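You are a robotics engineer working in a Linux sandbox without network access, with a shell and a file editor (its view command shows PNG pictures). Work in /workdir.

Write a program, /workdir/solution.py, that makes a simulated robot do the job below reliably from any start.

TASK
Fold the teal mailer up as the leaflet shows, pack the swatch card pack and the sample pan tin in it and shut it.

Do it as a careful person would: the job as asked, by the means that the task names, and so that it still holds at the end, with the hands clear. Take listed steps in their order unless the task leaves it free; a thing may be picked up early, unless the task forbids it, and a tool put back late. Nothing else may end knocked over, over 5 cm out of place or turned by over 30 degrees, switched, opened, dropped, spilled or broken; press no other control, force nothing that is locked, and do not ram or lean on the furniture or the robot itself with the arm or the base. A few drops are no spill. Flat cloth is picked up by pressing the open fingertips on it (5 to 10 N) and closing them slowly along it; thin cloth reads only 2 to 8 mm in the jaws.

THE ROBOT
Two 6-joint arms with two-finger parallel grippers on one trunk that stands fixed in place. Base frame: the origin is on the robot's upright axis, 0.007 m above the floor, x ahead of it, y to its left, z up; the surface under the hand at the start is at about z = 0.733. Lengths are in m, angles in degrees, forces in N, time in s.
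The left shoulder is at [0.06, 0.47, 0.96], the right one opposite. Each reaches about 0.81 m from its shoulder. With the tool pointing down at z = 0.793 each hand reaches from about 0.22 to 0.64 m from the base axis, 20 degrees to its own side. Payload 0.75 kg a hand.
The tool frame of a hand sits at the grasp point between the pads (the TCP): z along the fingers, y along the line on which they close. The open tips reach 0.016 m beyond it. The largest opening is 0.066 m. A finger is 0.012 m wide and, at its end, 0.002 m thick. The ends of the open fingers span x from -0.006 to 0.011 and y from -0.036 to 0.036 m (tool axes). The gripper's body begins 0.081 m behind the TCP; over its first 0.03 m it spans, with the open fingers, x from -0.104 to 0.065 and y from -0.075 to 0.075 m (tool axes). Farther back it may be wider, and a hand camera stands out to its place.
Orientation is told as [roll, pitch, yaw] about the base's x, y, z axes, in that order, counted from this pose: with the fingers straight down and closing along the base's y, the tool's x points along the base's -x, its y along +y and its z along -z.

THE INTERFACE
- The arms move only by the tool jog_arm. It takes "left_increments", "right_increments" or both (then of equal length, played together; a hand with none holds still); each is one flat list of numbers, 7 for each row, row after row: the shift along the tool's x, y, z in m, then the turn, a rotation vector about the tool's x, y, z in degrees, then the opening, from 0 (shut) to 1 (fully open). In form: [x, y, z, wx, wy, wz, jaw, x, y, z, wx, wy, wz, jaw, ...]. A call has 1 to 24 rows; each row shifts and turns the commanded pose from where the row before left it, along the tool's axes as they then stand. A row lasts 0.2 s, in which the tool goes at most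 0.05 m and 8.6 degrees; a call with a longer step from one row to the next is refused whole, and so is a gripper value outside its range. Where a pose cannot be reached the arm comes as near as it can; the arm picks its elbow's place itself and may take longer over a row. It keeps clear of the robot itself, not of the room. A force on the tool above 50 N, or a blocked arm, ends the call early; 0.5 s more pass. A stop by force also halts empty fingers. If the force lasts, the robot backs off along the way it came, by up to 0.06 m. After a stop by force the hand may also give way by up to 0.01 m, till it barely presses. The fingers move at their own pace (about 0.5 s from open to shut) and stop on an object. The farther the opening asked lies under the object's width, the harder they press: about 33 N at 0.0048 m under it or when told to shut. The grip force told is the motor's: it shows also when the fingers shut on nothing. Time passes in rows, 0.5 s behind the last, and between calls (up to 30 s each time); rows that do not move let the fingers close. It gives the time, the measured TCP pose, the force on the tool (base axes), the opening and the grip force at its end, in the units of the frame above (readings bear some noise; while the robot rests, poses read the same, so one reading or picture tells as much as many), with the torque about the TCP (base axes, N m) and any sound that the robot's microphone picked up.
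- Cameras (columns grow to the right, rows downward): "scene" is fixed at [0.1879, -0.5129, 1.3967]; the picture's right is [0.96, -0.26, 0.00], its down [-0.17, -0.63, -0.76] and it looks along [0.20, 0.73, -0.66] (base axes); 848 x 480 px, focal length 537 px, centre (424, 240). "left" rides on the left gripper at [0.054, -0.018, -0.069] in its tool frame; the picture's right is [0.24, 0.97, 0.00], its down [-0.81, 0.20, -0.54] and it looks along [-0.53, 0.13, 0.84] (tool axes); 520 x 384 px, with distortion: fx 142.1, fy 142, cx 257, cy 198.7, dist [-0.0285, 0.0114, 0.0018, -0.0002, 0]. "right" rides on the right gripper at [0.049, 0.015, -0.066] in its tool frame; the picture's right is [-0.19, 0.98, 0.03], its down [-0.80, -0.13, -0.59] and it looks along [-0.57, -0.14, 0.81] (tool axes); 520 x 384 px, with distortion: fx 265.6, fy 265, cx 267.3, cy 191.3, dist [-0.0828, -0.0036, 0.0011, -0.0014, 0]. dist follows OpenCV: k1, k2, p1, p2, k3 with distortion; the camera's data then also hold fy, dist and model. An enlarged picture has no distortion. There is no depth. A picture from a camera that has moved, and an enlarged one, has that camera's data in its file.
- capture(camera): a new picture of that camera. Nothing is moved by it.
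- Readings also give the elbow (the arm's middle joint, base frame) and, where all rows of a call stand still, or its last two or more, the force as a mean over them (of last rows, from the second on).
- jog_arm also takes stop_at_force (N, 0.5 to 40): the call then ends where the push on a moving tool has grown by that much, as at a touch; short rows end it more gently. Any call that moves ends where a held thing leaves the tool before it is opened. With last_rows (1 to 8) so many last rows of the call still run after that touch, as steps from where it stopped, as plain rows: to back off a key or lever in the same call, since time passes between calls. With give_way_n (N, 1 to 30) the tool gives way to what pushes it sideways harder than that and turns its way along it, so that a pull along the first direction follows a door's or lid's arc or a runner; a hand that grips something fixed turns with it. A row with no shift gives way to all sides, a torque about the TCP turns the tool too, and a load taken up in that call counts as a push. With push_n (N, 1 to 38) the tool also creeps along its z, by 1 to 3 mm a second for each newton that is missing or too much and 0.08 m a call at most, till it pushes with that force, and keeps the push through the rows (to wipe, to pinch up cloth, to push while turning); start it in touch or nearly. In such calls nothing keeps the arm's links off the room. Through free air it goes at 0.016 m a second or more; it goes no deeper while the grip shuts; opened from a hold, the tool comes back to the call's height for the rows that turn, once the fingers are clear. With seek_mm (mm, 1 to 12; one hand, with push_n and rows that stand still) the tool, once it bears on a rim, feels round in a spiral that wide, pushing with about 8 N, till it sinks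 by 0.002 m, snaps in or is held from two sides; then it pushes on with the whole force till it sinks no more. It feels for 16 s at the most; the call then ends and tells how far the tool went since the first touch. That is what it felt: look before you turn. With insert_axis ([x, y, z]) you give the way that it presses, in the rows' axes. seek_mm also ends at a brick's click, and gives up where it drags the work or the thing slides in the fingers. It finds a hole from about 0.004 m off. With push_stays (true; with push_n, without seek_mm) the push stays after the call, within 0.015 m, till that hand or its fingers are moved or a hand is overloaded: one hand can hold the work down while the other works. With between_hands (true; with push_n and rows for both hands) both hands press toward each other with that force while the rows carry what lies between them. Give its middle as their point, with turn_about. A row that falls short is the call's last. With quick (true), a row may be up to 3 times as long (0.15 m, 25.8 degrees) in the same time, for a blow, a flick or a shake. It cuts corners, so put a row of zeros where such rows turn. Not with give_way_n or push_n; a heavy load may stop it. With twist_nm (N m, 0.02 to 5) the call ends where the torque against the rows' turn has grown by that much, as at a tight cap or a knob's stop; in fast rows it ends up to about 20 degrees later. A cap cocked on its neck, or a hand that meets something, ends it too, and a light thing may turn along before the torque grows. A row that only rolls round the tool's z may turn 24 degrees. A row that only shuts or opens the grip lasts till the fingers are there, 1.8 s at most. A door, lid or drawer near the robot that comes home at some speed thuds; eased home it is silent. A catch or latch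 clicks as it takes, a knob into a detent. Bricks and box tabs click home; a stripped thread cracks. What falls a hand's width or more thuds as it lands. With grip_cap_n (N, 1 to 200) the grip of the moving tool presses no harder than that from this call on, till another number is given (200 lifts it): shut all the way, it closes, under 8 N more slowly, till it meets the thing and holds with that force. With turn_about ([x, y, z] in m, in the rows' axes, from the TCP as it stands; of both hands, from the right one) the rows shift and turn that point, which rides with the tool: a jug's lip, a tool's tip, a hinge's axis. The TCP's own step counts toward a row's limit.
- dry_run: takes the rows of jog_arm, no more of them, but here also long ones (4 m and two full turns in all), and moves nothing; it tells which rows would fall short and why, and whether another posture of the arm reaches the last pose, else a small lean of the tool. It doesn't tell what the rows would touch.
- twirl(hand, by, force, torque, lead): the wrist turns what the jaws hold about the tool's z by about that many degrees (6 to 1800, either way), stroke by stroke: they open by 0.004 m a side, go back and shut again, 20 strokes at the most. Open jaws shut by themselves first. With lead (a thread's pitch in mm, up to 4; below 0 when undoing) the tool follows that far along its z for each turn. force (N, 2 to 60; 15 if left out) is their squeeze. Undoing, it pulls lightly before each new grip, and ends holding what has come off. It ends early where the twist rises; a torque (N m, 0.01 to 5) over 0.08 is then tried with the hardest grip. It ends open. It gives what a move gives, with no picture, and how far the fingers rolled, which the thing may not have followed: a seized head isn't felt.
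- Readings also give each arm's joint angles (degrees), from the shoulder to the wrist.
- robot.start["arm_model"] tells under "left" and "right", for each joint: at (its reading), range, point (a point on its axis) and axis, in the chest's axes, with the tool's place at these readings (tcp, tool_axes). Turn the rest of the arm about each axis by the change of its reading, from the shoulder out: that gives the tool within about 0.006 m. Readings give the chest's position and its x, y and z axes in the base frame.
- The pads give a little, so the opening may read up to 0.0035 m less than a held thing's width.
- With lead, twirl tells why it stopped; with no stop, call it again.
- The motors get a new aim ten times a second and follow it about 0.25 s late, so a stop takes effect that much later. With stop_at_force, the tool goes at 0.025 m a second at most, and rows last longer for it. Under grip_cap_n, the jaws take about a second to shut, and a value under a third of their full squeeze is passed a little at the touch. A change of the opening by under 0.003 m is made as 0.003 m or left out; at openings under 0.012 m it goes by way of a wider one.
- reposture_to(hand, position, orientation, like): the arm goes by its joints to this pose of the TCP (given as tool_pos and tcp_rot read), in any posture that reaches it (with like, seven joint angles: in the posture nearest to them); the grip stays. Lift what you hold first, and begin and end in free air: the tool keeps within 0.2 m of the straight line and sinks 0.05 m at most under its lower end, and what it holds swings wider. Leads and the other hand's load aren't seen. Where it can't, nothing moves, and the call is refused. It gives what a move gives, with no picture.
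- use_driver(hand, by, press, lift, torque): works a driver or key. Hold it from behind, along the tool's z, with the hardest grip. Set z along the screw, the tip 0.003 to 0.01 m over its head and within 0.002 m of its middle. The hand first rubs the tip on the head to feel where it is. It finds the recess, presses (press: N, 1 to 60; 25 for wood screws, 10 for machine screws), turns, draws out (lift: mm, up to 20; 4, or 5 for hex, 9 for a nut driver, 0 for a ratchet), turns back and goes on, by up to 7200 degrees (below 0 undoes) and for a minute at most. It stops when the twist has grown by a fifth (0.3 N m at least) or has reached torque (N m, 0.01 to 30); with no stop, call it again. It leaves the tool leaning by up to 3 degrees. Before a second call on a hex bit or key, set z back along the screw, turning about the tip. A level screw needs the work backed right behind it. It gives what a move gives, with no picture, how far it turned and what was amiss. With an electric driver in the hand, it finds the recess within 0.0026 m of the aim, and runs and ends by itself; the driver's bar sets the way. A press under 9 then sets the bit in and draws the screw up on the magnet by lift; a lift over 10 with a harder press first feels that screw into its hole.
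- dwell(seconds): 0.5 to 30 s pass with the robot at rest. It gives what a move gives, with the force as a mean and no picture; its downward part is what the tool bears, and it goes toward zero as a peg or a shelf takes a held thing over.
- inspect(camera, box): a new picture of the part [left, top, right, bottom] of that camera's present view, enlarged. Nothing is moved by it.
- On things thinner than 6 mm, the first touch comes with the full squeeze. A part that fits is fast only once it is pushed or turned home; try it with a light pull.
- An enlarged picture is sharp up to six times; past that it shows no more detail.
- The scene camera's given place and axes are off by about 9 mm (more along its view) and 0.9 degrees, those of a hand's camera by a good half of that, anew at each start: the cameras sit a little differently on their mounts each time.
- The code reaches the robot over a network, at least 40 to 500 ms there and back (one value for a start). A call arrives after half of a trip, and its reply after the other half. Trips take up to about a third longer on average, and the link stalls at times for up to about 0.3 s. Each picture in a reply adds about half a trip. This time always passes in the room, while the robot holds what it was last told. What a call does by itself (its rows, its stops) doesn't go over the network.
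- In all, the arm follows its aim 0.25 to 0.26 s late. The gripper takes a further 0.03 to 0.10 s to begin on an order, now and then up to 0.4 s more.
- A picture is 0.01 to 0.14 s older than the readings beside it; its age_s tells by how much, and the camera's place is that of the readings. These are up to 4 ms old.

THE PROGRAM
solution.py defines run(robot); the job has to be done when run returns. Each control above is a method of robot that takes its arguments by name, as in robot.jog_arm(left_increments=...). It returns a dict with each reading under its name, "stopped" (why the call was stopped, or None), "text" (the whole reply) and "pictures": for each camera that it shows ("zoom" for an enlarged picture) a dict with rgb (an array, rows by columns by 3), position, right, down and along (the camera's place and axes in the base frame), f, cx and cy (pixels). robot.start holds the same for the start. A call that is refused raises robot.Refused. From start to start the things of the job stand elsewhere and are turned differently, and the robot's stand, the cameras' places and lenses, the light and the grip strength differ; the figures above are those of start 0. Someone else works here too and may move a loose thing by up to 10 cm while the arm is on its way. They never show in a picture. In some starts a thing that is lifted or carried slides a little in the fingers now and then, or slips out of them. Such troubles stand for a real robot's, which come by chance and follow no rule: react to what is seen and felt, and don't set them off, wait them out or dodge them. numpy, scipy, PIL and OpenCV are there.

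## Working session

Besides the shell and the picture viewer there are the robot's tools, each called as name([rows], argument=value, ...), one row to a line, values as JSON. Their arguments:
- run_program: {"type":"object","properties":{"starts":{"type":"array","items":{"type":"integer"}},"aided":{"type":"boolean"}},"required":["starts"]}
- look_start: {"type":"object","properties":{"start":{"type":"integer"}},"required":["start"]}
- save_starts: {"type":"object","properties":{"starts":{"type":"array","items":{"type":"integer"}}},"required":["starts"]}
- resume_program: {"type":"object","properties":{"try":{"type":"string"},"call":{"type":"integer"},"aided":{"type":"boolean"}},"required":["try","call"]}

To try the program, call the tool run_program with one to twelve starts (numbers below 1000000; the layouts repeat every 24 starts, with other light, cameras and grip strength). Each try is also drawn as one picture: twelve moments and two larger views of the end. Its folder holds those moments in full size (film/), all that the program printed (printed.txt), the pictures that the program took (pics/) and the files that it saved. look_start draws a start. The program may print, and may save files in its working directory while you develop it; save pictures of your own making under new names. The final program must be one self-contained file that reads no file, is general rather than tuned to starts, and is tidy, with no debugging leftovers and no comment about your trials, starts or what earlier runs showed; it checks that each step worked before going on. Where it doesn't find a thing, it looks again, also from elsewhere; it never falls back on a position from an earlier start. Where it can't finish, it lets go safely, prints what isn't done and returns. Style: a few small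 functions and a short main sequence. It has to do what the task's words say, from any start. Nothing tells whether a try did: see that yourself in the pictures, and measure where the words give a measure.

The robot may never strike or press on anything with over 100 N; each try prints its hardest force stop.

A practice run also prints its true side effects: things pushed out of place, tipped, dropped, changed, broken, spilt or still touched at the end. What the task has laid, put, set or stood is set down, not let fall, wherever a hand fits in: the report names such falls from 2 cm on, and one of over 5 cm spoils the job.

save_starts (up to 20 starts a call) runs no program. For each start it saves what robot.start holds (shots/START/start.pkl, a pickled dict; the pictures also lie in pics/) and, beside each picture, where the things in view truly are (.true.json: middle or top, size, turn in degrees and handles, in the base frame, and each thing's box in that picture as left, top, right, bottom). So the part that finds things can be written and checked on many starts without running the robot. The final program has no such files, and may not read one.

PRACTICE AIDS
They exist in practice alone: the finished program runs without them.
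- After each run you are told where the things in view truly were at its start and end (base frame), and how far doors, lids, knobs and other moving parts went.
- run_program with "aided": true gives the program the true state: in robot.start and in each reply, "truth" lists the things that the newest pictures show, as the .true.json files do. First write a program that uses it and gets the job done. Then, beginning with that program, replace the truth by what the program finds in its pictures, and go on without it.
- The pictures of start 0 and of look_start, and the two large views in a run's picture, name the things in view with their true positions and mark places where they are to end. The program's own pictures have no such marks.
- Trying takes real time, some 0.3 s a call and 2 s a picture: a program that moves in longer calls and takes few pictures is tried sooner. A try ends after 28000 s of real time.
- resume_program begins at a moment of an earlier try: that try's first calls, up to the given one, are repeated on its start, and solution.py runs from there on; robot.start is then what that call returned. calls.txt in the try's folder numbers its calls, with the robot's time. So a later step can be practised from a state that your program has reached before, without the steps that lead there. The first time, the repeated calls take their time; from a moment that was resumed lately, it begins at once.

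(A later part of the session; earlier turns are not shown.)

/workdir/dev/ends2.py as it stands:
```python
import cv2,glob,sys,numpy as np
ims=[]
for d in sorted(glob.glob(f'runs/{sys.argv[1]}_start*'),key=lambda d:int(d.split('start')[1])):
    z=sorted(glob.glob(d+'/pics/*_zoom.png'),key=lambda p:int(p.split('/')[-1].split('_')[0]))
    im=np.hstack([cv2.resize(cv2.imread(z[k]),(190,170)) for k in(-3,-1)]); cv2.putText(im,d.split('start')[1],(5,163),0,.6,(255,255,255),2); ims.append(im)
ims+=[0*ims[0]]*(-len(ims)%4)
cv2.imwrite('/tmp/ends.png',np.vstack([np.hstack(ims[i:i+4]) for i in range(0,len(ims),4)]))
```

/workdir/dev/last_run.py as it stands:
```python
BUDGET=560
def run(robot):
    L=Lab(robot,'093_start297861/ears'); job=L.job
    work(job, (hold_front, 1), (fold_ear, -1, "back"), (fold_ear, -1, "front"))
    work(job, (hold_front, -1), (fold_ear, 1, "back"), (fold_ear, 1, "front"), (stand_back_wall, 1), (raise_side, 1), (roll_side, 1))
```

```bash
cd /workdir; for d in runs/100_*; do echo "$d: $(cat $d/printed.txt | head -3 | cut -c1-200)"; done; python dev/ends2.py 100; cat src/h_lid.py
```

```text
runs/100_start336001: 
runs/100_start360003: 
runs/100_start384004: 
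runs/100_start408005: 
runs/100_start432006: 
runs/100_start456009: 
runs/100_start504011: 
runs/100_start528012: 
runs/100_start552013: 
runs/100_start576015: 
runs/100_start600017: 
runs/100_start624022: 
# ---------------------------------------------------------------- the lid

AJAR = 52  # the lid's angle at which the wings are in, and the tuck flap can still swing over the front wall
TUCKED = 111, 116, 122  # the flap's angles to try for that: the less it is bent, the more spring it keeps to hold the lid shut


def behind_wing(lid, wing, gap, out=38):
    poses = panel_poses({"back": 89, "lid": lid, ("wing", 1): wing})
    return tip(carry(poses["wing", 1], [72 + out, 162, -gap]), lean(74, np.interp(wing, [0, 40], [9, -15]), 6))


def fold_wing(job, s, angle=153):
    """Sweeps a wing of the upright lid forward with a fingertip, in an arc made wider for the lid's give."""
    lid, now = job.angles["lid"], job.angles["wing", s]
    job.travel(s, behind_wing(lid, now, 18, 75), 0)
    job.settle(s, behind_wing(lid, now, 18))
    job.go(s, [pose(-np.interp(turn, [now, now + 15, 125], [0, 14, 0]) * cos(now) * Y) @ behind_wing(lid, turn, 2)
               for turn in sweep(now, angle)], step=8)
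    job.wait(25)
    job.go(s, [behind_wing(lid, turn, 2) for turn in sweep(angle, 60)] + [behind_wing(lid, 60, 50)], step=8)
    job.look(s, {("wing", s): 89}, {("wing", s): 25})
    return job.angles["wing", s] > 72


def fold_tuck(job, angle=112):
    """Pinches the tuck flap from its side and bends it forward."""
    def grip(turn, down=0):
        poses = panel_poses({**job.angles, "tuck": turn})
        return pose(-down * Z) @ poses["tuck"] @ tip([42, 240, CARD / 2], tool([-cos(22), -sin(22), 0], -Z))

    now = job.angles["tuck"]
    job.travel(1, grip(now) @ pose(-55 * Z), 30)
    job.settle(1, grip(now))
    job.grip(1, 0)
    job.go(1, [grip(turn, 5) for turn in sweep(now, angle)], step=5, turn=3)
    job.wait(15)
    job.go(1, [grip(turn, 2) for turn in sweep(angle, 0.56 * angle)], step=5, turn=3)
    job.grip(1, 24)
    job.go(1, grip(0.56 * angle) @ pose(-60 * Z))
    job.look(1, {"lid": 3, "tuck": 0.56 * angle})
    return job.angles["tuck"] > 50


def straddle(lid, tuck, out=35, gap=0):
    """(pose, jaw) with one fingertip on the lid and one on the tuck flap, out mm from the crease between them."""
    poses = panel_poses({"back": 89.5, "lid": lid, "tuck": tuck})
    front, rear = carry(poses["tuck"], [-25, 209.3 + out, -gap]), carry(poses["lid"], [-25, 209.3 - out, -gap])
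    R = rot(max(lid + tuck / 2 - 90, -5) * X) @ lean(np.interp(lid, [0, 50], [36, 20]), 0, 90)
    return tip(front, R, norm(front - rear) / 2), norm(front - rear)


def dip_tuck(job, s, angle):
    """Squeezes the tuck flap to an angle and lowers it. Raises it again unless it has gone in behind the front wall."""
    job.follow(s, [straddle(AJAR, tuck) for tuck in sweep(75, angle)], step=2)
    job.follow(s, [straddle(lid, angle) for lid in sweep(AJAR, 73)], step=2)
    if (job.hand(s) - straddle(73, angle)[0])[2, 3] < 12:
        return True
    job.follow(s, [straddle(AJAR, angle), straddle(AJAR, 75)], step=3)
    return False


def tuck_in(job, s):
    """Puts the tuck flap in behind the front wall, while the other hand backs the mailer."""
    if job.angles["lid"] > 68:
        return True
    behind = tip([50, 57, 50], lean(30, 26, 145))
    job.travel(-s, pose([90, 10, 20]) @ behind, 0)
    job.settle(-s, pose(10 * Y) @ behind)
    job.go(-s, behind, step=2)
    if not any(dip_tuck(job, s, angle) for angle in TUCKED):
        raise Trouble("the tuck flap didn't go in behind the front wall")
    job.follow(s, [straddle(75, tuck, 33) for tuck in sweep(100, 30)], step=3)
    job.go(-s, [pose(10 * Y) @ behind, pose([90, 10, 20]) @ behind])
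    job.angles.update(lid=75, tuck=90)
    return True


def press_lid(job, s):
    """Presses the lid down and holds it till its crease has taken a set."""
    job.follow(s, [straddle(lid, 0, 33, -4) for lid in sweep(75, 93)], step=3)
    job.angles.update(lid=91, tuck=88)
    job.wait(30)
    return True
```

View /tmp/ends.png

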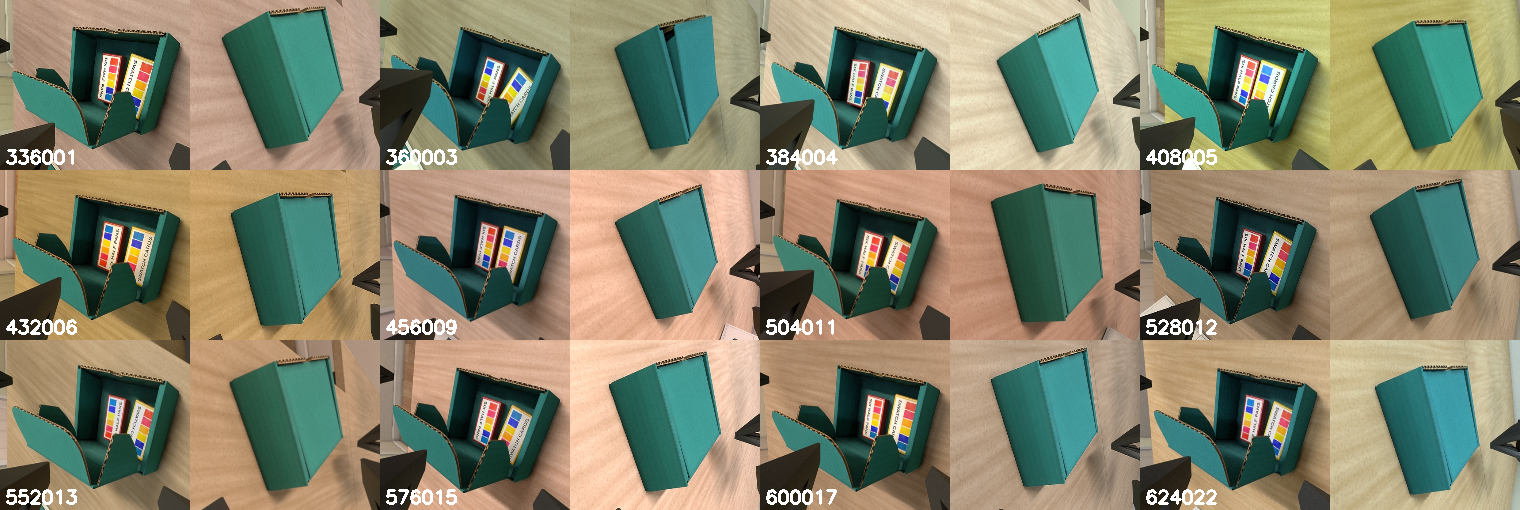

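```bash
cd /workdir && cat src/i_items.py src/m_main.py; tail -30 runs/100_start360003/calls.txt | cut -c1-160
```

```text
# ---------------------------------------------------------------- the things to pack

CLASP = tip([0, 2, 5], rot(17 * X) @ tool(-Z, X))  # the hand round a thing's long sides, in the thing's frame


def room(s, T, mailer, jaw=OPEN):
    """How much a hand has to spare on its way down to a pose, at the robot and at these points of the mailer."""
    def spare(T):
        points = carry(inv(T), mailer)[:, None]
        return min(slack(s, T, jaw), np.maximum(boxes[:, 0] - points, points - boxes[:, 1]).max(2).min())

    boxes = hand_boxes(jaw)[0][2:]
    return min(spare(pose(z * Z) @ T) for z in (0, 35, 70))


def best_clasp(place, mailer):
    """(room, side, pose) of the best way to take a thing that lies at this pose."""
    options = [(s, place @ laid(0, 0, turn, 0) @ CLASP) for s in (1, -1) for turn in (0, 180)]
    return max(((room(s, T, mailer), s, T) for s, T in options), key=lambda option: option[0])


def push(job, item):
    """Pushes a thing that can't be taken where it lies toward the middle of the nearer arm's reach."""
    def stroke(heading, tilt, turn, gap):
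        frame = laid(x, y, heading, job.frame[2, 3])
        behind = abs(frame[:3, 0] @ item.pose[:3, :2]) @ [0.34, 0.5] * item.length
        ends = [frame @ tip([along - behind, 0, 19], rot(tilt * Y) @ rot(turn * Z) @ DOWN) for along in (-gap, 45)]
        return min(gap / 2 - 2, *(room(s, T, mailer, 0) for T in ends)) - tilt / 10, *ends

    rig, mailer, (x, y, _) = job.rig, mailer_of(job), place_of(item.pose)
    s = 1 if y < 0 else -1
    headings = atan2(-330 * s - y, 400 - x) + np.array([0, 15, -15, 30, -30, 45, -45])
    options = product(headings, (0, 15, 26, 36, 44), (90, -90), (14, 9, 6, 4, 2, 0, -4))
    _, first, last = max((stroke(*option) for option in options), key=lambda way: way[0])
    rig.travel(s, pose(30 * Z) @ first @ pose(-50 * Z), 0, parked(s))
    rig.settle(s, pose(14 * Z) @ first)
    rig.touch(s, first, 1.5)
    way = (last - first)[:3, 3]
    rig.move({s: [pose(offset) @ rig.arms[s].aim for offset in (way, 0.85 * way + 4 * Z, way + 50 * Z)]}, step=5)


def mailer_of(job):
    return cloud(job.frame, job.angles)


def pick(job, item):
    """Lifts a thing by its long sides. Gives the hand's side, or None if it has to be looked for anew."""
    rig = job.rig
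    spare, s, T = best_clasp(item.pose, mailer_of(job))
    if spare < 0:
        return push(job, item)
    rig.travel(s, pose(70 * Z) @ T, OPEN, parked(s))
    rig.settle(s, pose(35 * Z) @ T)
    seen = fit_item(rig.look(s), [place_of(item.pose)], job.frame[2, 3])
    if seen.match > 0.45 and norm(seen.pose - item.pose) < 12:
        T = job.origin = seen.pose @ inv(item.pose) @ T
        rig.move({s: [pose(20 * Z) @ T, T]}, step=5)
        job.grip(s, 0, grip_cap_n=14)
        if not 34 < job.grip(s, 0) < 58:
            job.grip(s, OPEN, grip_cap_n=200)
    rig.move({s: pose(42 * Z) @ T}, step=8)
    return s if holds_item(job, s) else None


def holds_item(job, s):
    return job.rig.arms[s].jaw == 0 and job.rig.arms[s].width > 34


def set_down(job, s, T, way_up):
    job.rig.move({s: [pose(-Z) @ T] * 2}, step=5)
    job.grip(s, job.rig.arms[s].width + 9)
    job.rig.move({s: pose(way_up) @ T}, step=8, grip_cap_n=200)


def shove(job, s, start, end):
    """Pushes a thing along the mailer's floor, away from the hand's side."""
    def at(x, z):
        return pose([x, 2, z]) @ CLASP
    job.go(s, at(start, 75), 0)
    job.go(s, [at(start, 5), at(end, 5), at(end + 5, 5), at(end + 5, 80)], step=5)


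def put_in(job, s, packed):
    """Sets the thing in a hand down in the mailer, beside those at these x."""
    width = job.rig.arms[s].width + 1
    T = pose([np.copysign(47 - width / 2, -s * packed[0] if packed else -1), 4, CARD]) @ CLASP
    job.shift(s, 45 * Z, step=12)
    job.rig.travel(s, job.world(s, pose([100, -12, 85]) @ T)[0], 0, job.world(s, pose([270, -20, 100]) @ T)[0])
    job.go(s, pose([0, -12, 80]) @ T, step=12)
    job.settle(s, pose(68 * Z) @ T)
    if holds_item(job, s):
        set_down(job, s, job.world(s, T)[0], [-8, 0, 80])
        if not packed:
            shove(job, s, width - 33, width - 62)
    job.shift(s, [30, -17, 10], [190, -17, 30])


def look_for_items(job):
    for offset in (0, 70, -60, 150):
        views = job.look_round(offset=offset)
        if len(job.items) == 2:
            return views
    raise Trouble("one of the things to pack wasn't found")


def pack_items(job):
    """Packs things till both are seen to lie in the mailer."""
    for _ in range(8):
        look_for_items(job)
        places = [place_of(inv(job.frame) @ item.pose) for item in job.items]
        outside = [item for item, (x, y, _) in zip(job.items, places) if abs(x) > 80 or abs(y) > 50]
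        if not outside:
            return True
        job.look(1)
        job.rig.travel(1, parked(1), OPEN)
        if s := pick(job, max(outside, key=lambda item: item.length)):
            put_in(job, s, [x for x, y, _ in places if abs(x) <= 80 and abs(y) <= 50])
    return False


# ---------------------------------------------------------------- the job

def fold_walls(job):
    work(job, (hold_flat, 1), (start_wall, -1, "back"))
    work(job, (hold_flat, 1), (start_wall, -1, "front"), (overbend_wall, -1, "front"), (overbend_wall, -1, "back"))


def fold_sides(job):
    work(job, (hold_front, 1), (fold_ear, -1, "back"), (fold_ear, -1, "front"))
    work(job, (hold_front, -1), (fold_ear, 1, "back"), (fold_ear, 1, "front"), (stand_back_wall, 1), (raise_side, 1), (roll_side, 1))
    work(job, (hold_front, 1), (raise_side, -1), (roll_side, -1))


def pack(job):
    work(job, None, (pack_items,))


def crease_lid(job):
    work(job, (hold_front, -1), (fold_tuck,), (fold_wing, 1))
    work(job, (hold_middle, 1), (fold_wing, -1))


def shut(job):
    """Shuts the lid, till it is seen from the side to stay down."""
    for _ in range(3):
        work(job, (hold_lid, 1), (tuck_in, 1), (press_lid, 1))
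        job.wait(10)
        job.look(1, {}, {"lid": 80, "tuck": 97}, lower=28)
        if job.angles["lid"] > 86:
            return
    raise Trouble("the lid doesn't stay shut")


STAGES = [fold_walls, fold_sides, pack, crease_lid, shut]


def run(robot):
    job, undone = Job(Rig(robot), np.eye(4)), list(STAGES)
    try:
        job.frame = survey(job.rig)
        while undone:
            undone[0](job)
            del undone[0]
    except (Trouble, robot.Refused, ValueError) as trouble:
        print("Stopped: %s. Not done: %s." % (trouble, ", ".join(stage.__name__.replace("_", " ") for stage in undone)))
    with suppress(Trouble, robot.Refused):
        free_hands(job)


713 2289.5 s jog_arm
714 2290.4 s jog_arm
715 2290.7 s inspect
716 2299.6 s jog_arm
717 2305.2 s jog_arm
718 2309.0 s jog_arm
719 2311.1 s jog_arm
720 2312.8 s jog_arm
721 2316.8 s jog_arm
722 2321.5 s jog_arm
723 2326.3 s jog_arm
724 2328.5 s jog_arm
725 2332.9 s jog_arm
726 2363.6 s dwell
727 2365.8 s jog_arm
728 2367.1 s jog_arm
729 2369.7 s jog_arm
730 2375.2 s jog_arm
731 2377.4 s jog_arm
732 2388.2 s dwell
733 2393.7 s jog_arm
734 2396.2 s jog_arm
735 2396.5 s inspect
736 2402.8 s jog_arm
737 2405.3 s jog_arm
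738 2410.3 s jog_arm
739 2411.7 s jog_arm
740 2414.4 s jog_arm
741 2420.2 s jog_arm
742 2425.1 s jog_arm
```

View /workdir/runs/100_start360003/film.png

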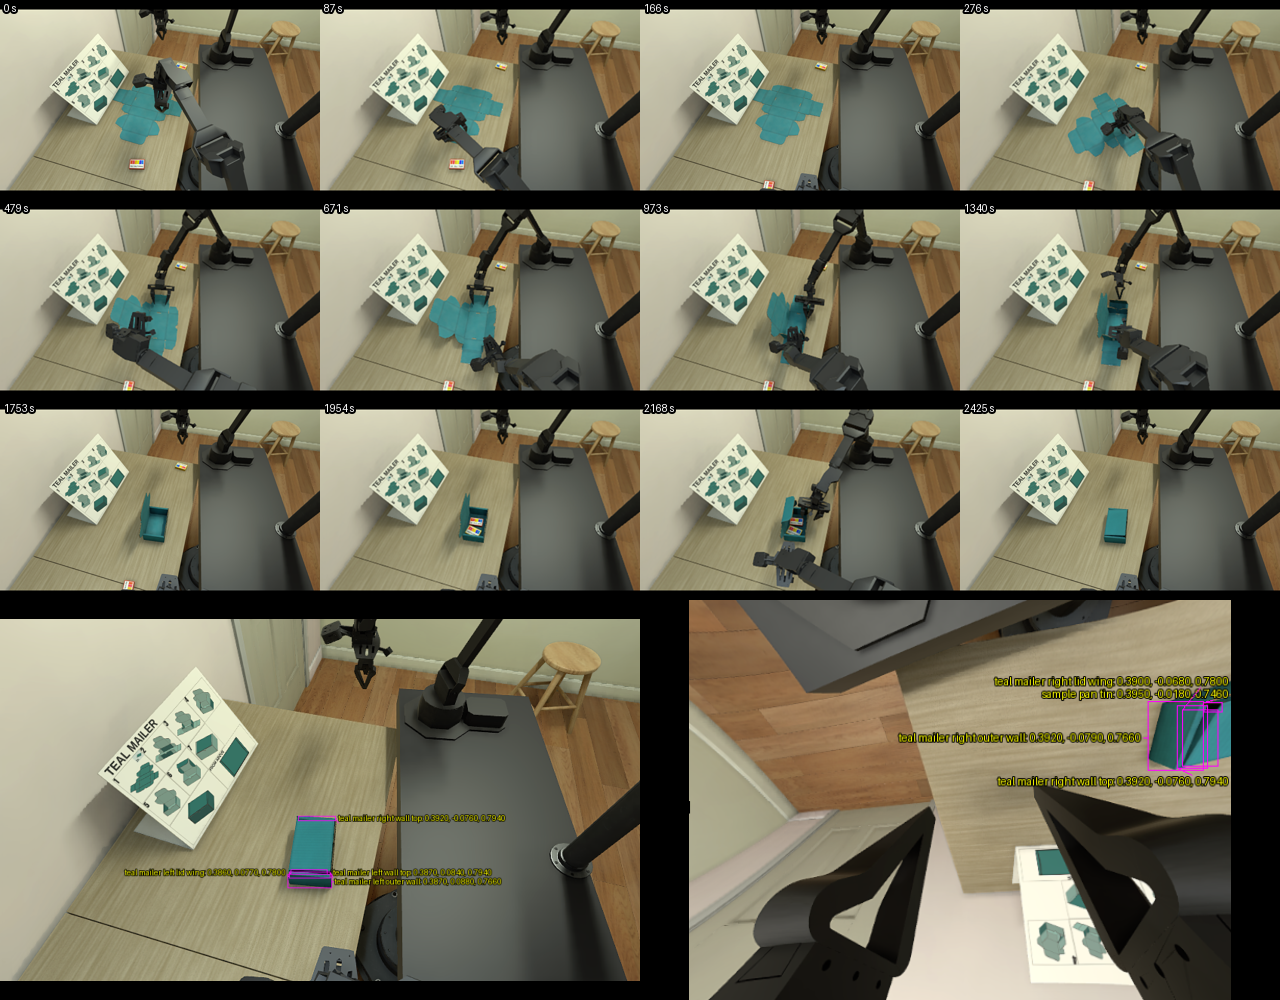

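```bash
cd /workdir; ls dev; cat dev/at.py; cat mk.sh; grep -n "inspect\|capture" runs/100_start360003/calls.txt | tail -32 | tr '\n' ';'; ls runs/100_start360003/pics | tail -5
```

```text
a1.py
a2.py
a3.py
a4.py
at.py
audit.py
cal1.py
cal2.py
calls.py
coll.py
d56.py
devtools.py
ends.py
ends2.py
env.py
final.pkl
final2.pkl
geom0.py
last_run.py
lib0.py
looks.py
low.py
low2.py
low3.py
mont.py
o.png
ortho.py
poses.json
rect.py
region.py
region2.py
run054.py
smoke.py
startviews.pkl
startviews.py
sub.py
t1.py
t2.py
t3.py
t4.py
t5.py
t6.py
t7.py
t_back.py
t_f3.py
t_f4.py
t_f5.py
t_f6.py
t_final.py
t_final2.py
t_hold.py
t_items.py
t_latch.py
t_look.py
t_map.py
t_map2.py
t_map3.py
t_map4.py
t_plan.py
t_push.py
t_raise.py
t_search.py
t_seek.py
t_slide.py
t_slide2.py
t_spots.py
tail.py
vis.py
vis1.py
import cv2,glob,sys,numpy as np
# at.py RUN START call call ... : the pictures taken at those calls
d=f'runs/{sys.argv[1]}_start{sys.argv[2]}'
calls=[int(l.split()[0]) for l in open(d+'/calls.txt') if l.split()[3] in('capture','inspect')]
pics=sorted(glob.glob(d+'/pics/*.png'),key=lambda p:int(p.split('/')[-1].split('_')[0]))[-len(calls):]
ims=[]
for n in map(int,sys.argv[3:]):
    im=cv2.resize(cv2.imread(pics[calls.index(n)]),(400,290)); cv2.putText(im,str(n),(5,283),0,.6,(255,255,255),2); ims.append(im)
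ims+=[0*ims[0]]*(-len(ims)%4)
cv2.imwrite('/tmp/at.png',np.vstack([np.hstack(ims[i:i+4]) for i in range(0,len(ims),4)]))
#!/bin/bash
# usage: mk.sh <<EOF (run function) EOF ; mk.sh - reuses the last one
cd /workdir; [ "$1" = "-" ] || cat > dev/last_run.py
cat src/[a-y]_*.py dev/devtools.py dev/last_run.py dev/tail.py > solution.py; python3 -m py_compile solution.py && { [ -n "$NOSMOKE" ] || python3 dev/smoke.py; }
543:543 1759.2 s capture;544:544 1759.6 s capture;546:546 1762.1 s capture;547:547 1762.5 s capture;551:551 1776.2 s inspect;555:555 1786.8 s capture;580:580 1854.5 s capture;582:582 1857.5 s capture;583:583 1857.9 s capture;585:585 1860.5 s capture;586:586 1860.9 s capture;588:588 1863.4 s capture;589:589 1863.8 s capture;593:593 1877.4 s inspect;599:599 1894.1 s capture;621:621 1954.3 s capture;623:623 1957.2 s capture;624:624 1957.6 s capture;626:626 1960.1 s capture;627:627 1960.5 s capture;629:629 1963.0 s capture;630:630 1963.4 s capture;634:634 1975.2 s inspect;646:646 2006.6 s inspect;660:660 2069.1 s inspect;670:670 2131.6 s inspect;677:677 2152.4 s inspect;688:688 2179.3 s inspect;699:699 2242.5 s inspect;707:707 2264.1 s inspect;715:715 2290.7 s inspect;735:735 2396.5 s inspect;769_zoom.png
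778_zoom.json
778_zoom.png
798_zoom.json
798_zoom.png
```

```bash
cd /workdir && sed -n 420,640p solution.py
```

```text
def track_mailer(views, frame, angles):
    """The pose, near a given one, at which the mailer is teal within its edges and not around them."""
    def score(v):
        return sum(view.sample(view.card, *view.project(carry(laid(*v, frame[2, 3]), points))) for view in views) @ signs

    within, around = (np.vstack([cloud(np.eye(4), angles, sign * inset) for inset in (3, 7, 12)]) for sign in (1, -1))
    around = around[(around[:, 2] < 5) & ~on_blank(around)]
    points, signs = np.vstack([within, around]), np.r_[np.ones(len(within)), -np.ones(len(around))]
    best = sorted(place_of(frame) + list(product((-18, 0, 18), (-18, 0, 18), (-10, 0, 10))), key=score)[-6:]
    return laid(*max((climb(score, v, range(3), (8, 4, 2, 1, 0.5)) for v in best), key=score), frame[2, 3])


def fit_mailer(view, frame, angles, doubts):
    """Fits the mailer's place to a picture, and the creases named in doubts, which may be about that many degrees off.

    Gives the frame, the angles and the share of its edges that were found."""
    spread = np.r_[40, 40, 1, 0.6, 0.6, 15, list(doubts.values())]
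    start = inv(view.pose) @ frame
    pixel = norm(start[:3, 3]) / view.lens["f"]

    def bent(v):
        return {**angles, **{name: angles[name] + d for name, d in zip(doubts, v[6:])}}

    def poses(v):
        return stack(start @ nudge(v), bent(v))

    def by_shape(v):
        return coverage(view, fold(poses(v), CORNER_PANELS, CORNERS)) * pixel ** 2 / 30 - 2 * ((v / spread) ** 2).sum()

    def by_edges(v):
        _, shifts, missed = match_edges(view, poses(v), 4)
        return (1 - (shifts / 4) ** 2).sum() - missed / 2 + by_shape(v)

    def refine(v, reaches):
        for reach in reaches:
            (panels, points, uv, across), _, _ = match_edges(view, poses(v), reach)

            def misfit(w):
                off = ((view.pixels(fold(poses(w), panels, points))[0] - uv) * across).sum(1) / (reach / 3)
                return np.r_[0.6 * np.sign(off) * np.sqrt(np.log1p(off ** 2)), w / spread]
            v = least_squares(misfit, v + 1e-3, x_scale=spread, max_nfev=200, method="lm", ftol=1e-3).x
        return v

    free = np.flatnonzero(spread > 10)
    v = climb(by_shape, np.zeros(len(spread)), free, (16, 8, 4, 2, 1))
    for _ in range(2):
        for k in free[3:]:
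            v = max([v] + [np.r_[v[:k], d, v[k + 1:]] for d in np.arange(-25 - angles[list(doubts)[k - 6]], 31, 3)], key=by_edges)
        v = max((refine(np.r_[v[0], v[1] + d, v[2:]], (6, 4, 2)) for d in (-7, 0, 7)), key=by_edges)
    _, shifts, missed = match_edges(view, poses(v), 2)
    return frame @ nudge(v[:6] * [1, 1, 0, 0, 0, 1]), bent(v), len(shifts) / (len(shifts) + missed + 10)


# ---------------------------------------------------------------- finding the things to pack and the free table

LABEL = plane_grid(np.linspace(-0.27, 0.27, 28), np.linspace(-0.45, 0.45, 46), 0.24).reshape(-1, 3)  # in a thing's lengths
PAINTS = np.array([(240, 240, 235), (70, 150, 215), (85, 85, 220), (243, 230, 95), (243, 185, 95), (235, 90, 120), (238, 85, 70)])
LABEL_COLOURS = PAINTS[np.where(abs(LABEL[:, 0] - 0.12) < 0.12, np.floor(LABEL[:, 1] / 0.146 + 4).astype(int) % 7, 0)]
Item = namedtuple("Item", "match pose length")


def fit_item(view, guesses, table):
    """Fits the label, with its row of paint swatches, that the things to pack bear; guesses are (x, y, yaw)."""
    def match(v):
        colours = view.sample(view.rgb, *view.project(carry(laid(*v[:3], table), LABEL * v[3])))
        hues = [c / (c.max(1, keepdims=True) + 15) for c in (colours, LABEL_COLOURS)]
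        seen, known = (unit((hue - hue.mean(0)).ravel()) for hue in hues)
        return seen @ known - ((v[3] - 74) / 70) ** 2

    v = climb(match, max((np.r_[guess, 74] for guess in guesses), key=match), range(4), (6, 3, 1.5, 0.7))
    return Item(match(v), laid(*v[:3], table), v[3])


def find_items(views, table):
    """The two things to pack, as far as they are seen."""
    grid, found, items = plane_grid(np.arange(150, 800, 3), np.arange(-700, 700, 3), table + 18), [], []
    for view in views:
        red, green, blue = view.sample(view.rgb, *view.project(grid.reshape(-1, 3))).T.reshape(3, *grid.shape[:2])
        blueness = cv2.blur(blue - np.maximum(red, green), (3, 3))
        peaks = (blueness == cv2.dilate(blueness, np.ones((21, 21)))) & (blueness > 12)
        for spot in grid[peaks][np.argsort(-blueness[peaks])[:6]]:
            found.append(fit_item(view, [(*(spot - rot(yaw * Z) @ [9, -16, 0])[:2], yaw) for yaw in range(0, 360, 15)], table))
    for item in sorted(found, key=lambda item: -item.match):
        if item.match > 0.65 and all(norm((item.pose - other.pose)[:2, 3]) > 35 for other in items):
            items.append(item)
    return items[:2]


CELL = 8
TABLE_GRID = plane_grid(np.arange(0, 900, CELL), np.arange(-760, 760, CELL), 0)


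def cells(points):
    return tuple(np.clip((points[..., :2] - TABLE_GRID[0, 0, :2]) / CELL + 0.5, 0, np.array(TABLE_GRID.shape[:2]) - 1).astype(int).T)


def distance_to(marked):
    """How far each cell of the table's grid is from the marked cells, or from a list of points."""
    grid = np.ones(TABLE_GRID.shape[:2], np.uint8)
    grid[marked if marked.dtype == bool else cells(marked)] = 0
    return CELL * cv2.distanceTransform(grid, cv2.DIST_L2, 5)


def beyond_sides(steps):
    """The cells that lie, to the left or right, outside a long straight line of these cells."""
    ahead, beyond = TABLE_GRID[..., 0] - 500, np.zeros_like(steps)
    for s, slope in product((1, -1), np.arange(-0.33, 0.34, 0.03)):
        lane = np.maximum((s * TABLE_GRID[..., 1] - slope * ahead) / CELL, 0).astype(int)
        lengths = CELL * np.bincount(lane[steps & (lane > 0) & (abs(ahead) < 220)])
        beyond |= lane > np.flatnonzero(lengths > 250).min(initial=lane.max())
    return beyond


def table_top(views, table, covered):
    """The cells that look like the table round the covered cells, join up with those and lie within its side edges."""
    apart, votes, steps = distance_to(covered).ravel(), np.zeros(covered.size), np.zeros(covered.shape)
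    for view in views:
        uv, seen = view.project(TABLE_GRID.reshape(-1, 3) + table * Z)
        seen &= ~view.sample(view.robot, uv, seen)
        rgb, ring = view.sample(view.rgb, uv, seen), seen & (apart > 10) & (apart < 70)
        if ring.sum() > 60:
            off = np.log((rgb + 10) / np.median(rgb[ring] + 10, 0))
            votes += seen * np.where((off.std(1) < 0.06) & (abs(off.mean(1)) < 0.28), 1, -1.2)
        plain = np.log(cv2.medianBlur(np.uint8(rgb).reshape(*covered.shape, 3), 5) + 10.0)
        step = cv2.morphologyEx(plain, cv2.MORPH_GRADIENT, np.ones((1, 3))).max(2) > 0.055
        steps += cv2.erode(np.uint8(seen & (apart > 10)).reshape(covered.shape), np.ones((5, 5))) * np.where(step, 1, -0.9)
    top = cv2.medianBlur(np.uint8((votes > 0) | (apart < 17)).reshape(covered.shape), 5)
    top[beyond_sides(steps > 0) & ~covered] = 0
    parts = cv2.connectedComponents(top)[1]
    return np.isin(parts, parts[covered]) & (parts > 0)


# ---------------------------------------------------------------- moving the arms

OPEN = 66.0
TABLE = 742  # a first guess at the table's height, which the survey then measures
SAG = 3.3 * Z  # of an arm that was told to stay where it is
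ERROR_SPREAD = np.array([1.5, 1, 1, 3, 2, 3, 2, 2, 2, 0.4, 0.4, 0.4, 5, 5, 5, 1, 1, 1])


def lead(q, way):
    """How far the soft joints must be commanded beyond q against their weight and friction."""
    fore = FOREARM * sin(q[1] + q[2]) + 70 * sin(q[1] + q[2] + q[4])
    reach = fore + UPPER_ARM[0] * cos(q[1]) + UPPER_ARM[2] * sin(q[1])
    friction = np.array([0.15, 0.57 + 0.00124 * reach, 0.47, 0.14, 0.23, 0.14])
    return friction * way - [0, 0.0027 * reach - 0.62, 0.0008 * fore, 0, 0.2, 0]


class Trouble(Exception):
    """A step can't be done."""


class Arm:
    """One arm: what it was told, where it should be, and how its readings differ from the truth."""

    def __init__(self, name, side, start):
        self.name, self.side = name, side
        self.error = np.zeros(18)  # joint offsets, the foot's pose, the camera's pose
        self.way = np.zeros(6)  # which way each joint last turned
        self.jaw = 1000 * start[name + "_gripper_width"]
        self.read(start)
        self.aim = self.reading
        self.lens = View(start["pictures"][name])
        self.mount = inv(self.reading) @ self.lens.told
        self.command = pose(self.reading[:3, 3] + SAG, DOWN)

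    def read(self, reply):
        self.reading = read_pose(reply, self.name)
        self.force = np.array(reply.get(self.name + "_mean force", reply[self.name + "_force"]))
        self.width = 1000 * reply[self.name + "_gripper_width"]

    def foot(self, error):
        return pose(shoulder(self.side)) @ nudge(error[6:12]) @ pose(-shoulder(self.side))

    def true_pose(self, reading, error):
        return self.foot(error) @ forward(self.side, inverse(self.side, reading) + error[:6])

    def camera_pose(self, view, error):
        return self.true_pose(view.reading, error) @ inv(view.reading) @ view.told @ nudge(error[12:])

    def now(self):
        return self.true_pose(self.reading, self.error)

    def lag(self):
        return norm((self.now() - self.aim)[:3, 3])

    def joints(self, T):
        return inverse(self.side, inv(self.foot(self.error)) @ T) - self.error[:6]

    def row(self, T, jaw):
        """The row that takes the tool to the true pose T, leading each joint by its friction."""
        q = self.joints(T)
        self.way = np.clip(self.way + (q - self.joints(self.aim)) / 0.1, -1, 1)
        step = inv(self.command) @ forward(self.side, q + lead(q, self.way))
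        step = blend(np.eye(4), step, 1 / max(1, norm(step[:3, 3]) / 49, norm(rotvec(step[:3, :3])) / 8.5))
        self.command, self.aim, self.jaw = self.command @ step, T, jaw
        return [float(v) for v in (*step[:3, 3] / 1000, *rotvec(step[:3, :3]), np.clip(jaw / OPEN, 0, 1))]

    def restart(self):
        self.command, self.aim, self.way = pose(SAG) @ self.reading, self.now(), np.zeros(6)

    def trim(self, gain):
        """Takes up a part of what the hand, in free air, is off its aim."""
        now = self.now()
        turn = rot(gain * rotvec(now[:3, :3] @ self.aim[:3, :3].T))
        self.command = pose((self.command + gain * (now - self.aim))[:3, 3], turn @ self.command[:3, :3])


class Rig:
    """Both arms and the cameras."""

    def __init__(self, robot):
        self.robot = robot
        self.arms = {1: Arm("right", 1, robot.start), -1: Arm("left", -1, robot.start)}
        self.scene_error = np.zeros(6)
        self.clicked = False

    def play(self, paths, **options):
        """Runs side -> [(pose, jaw), ...], one entry a row."""
        count, first = max(map(len, paths.values())), 0
        while first < count:
```

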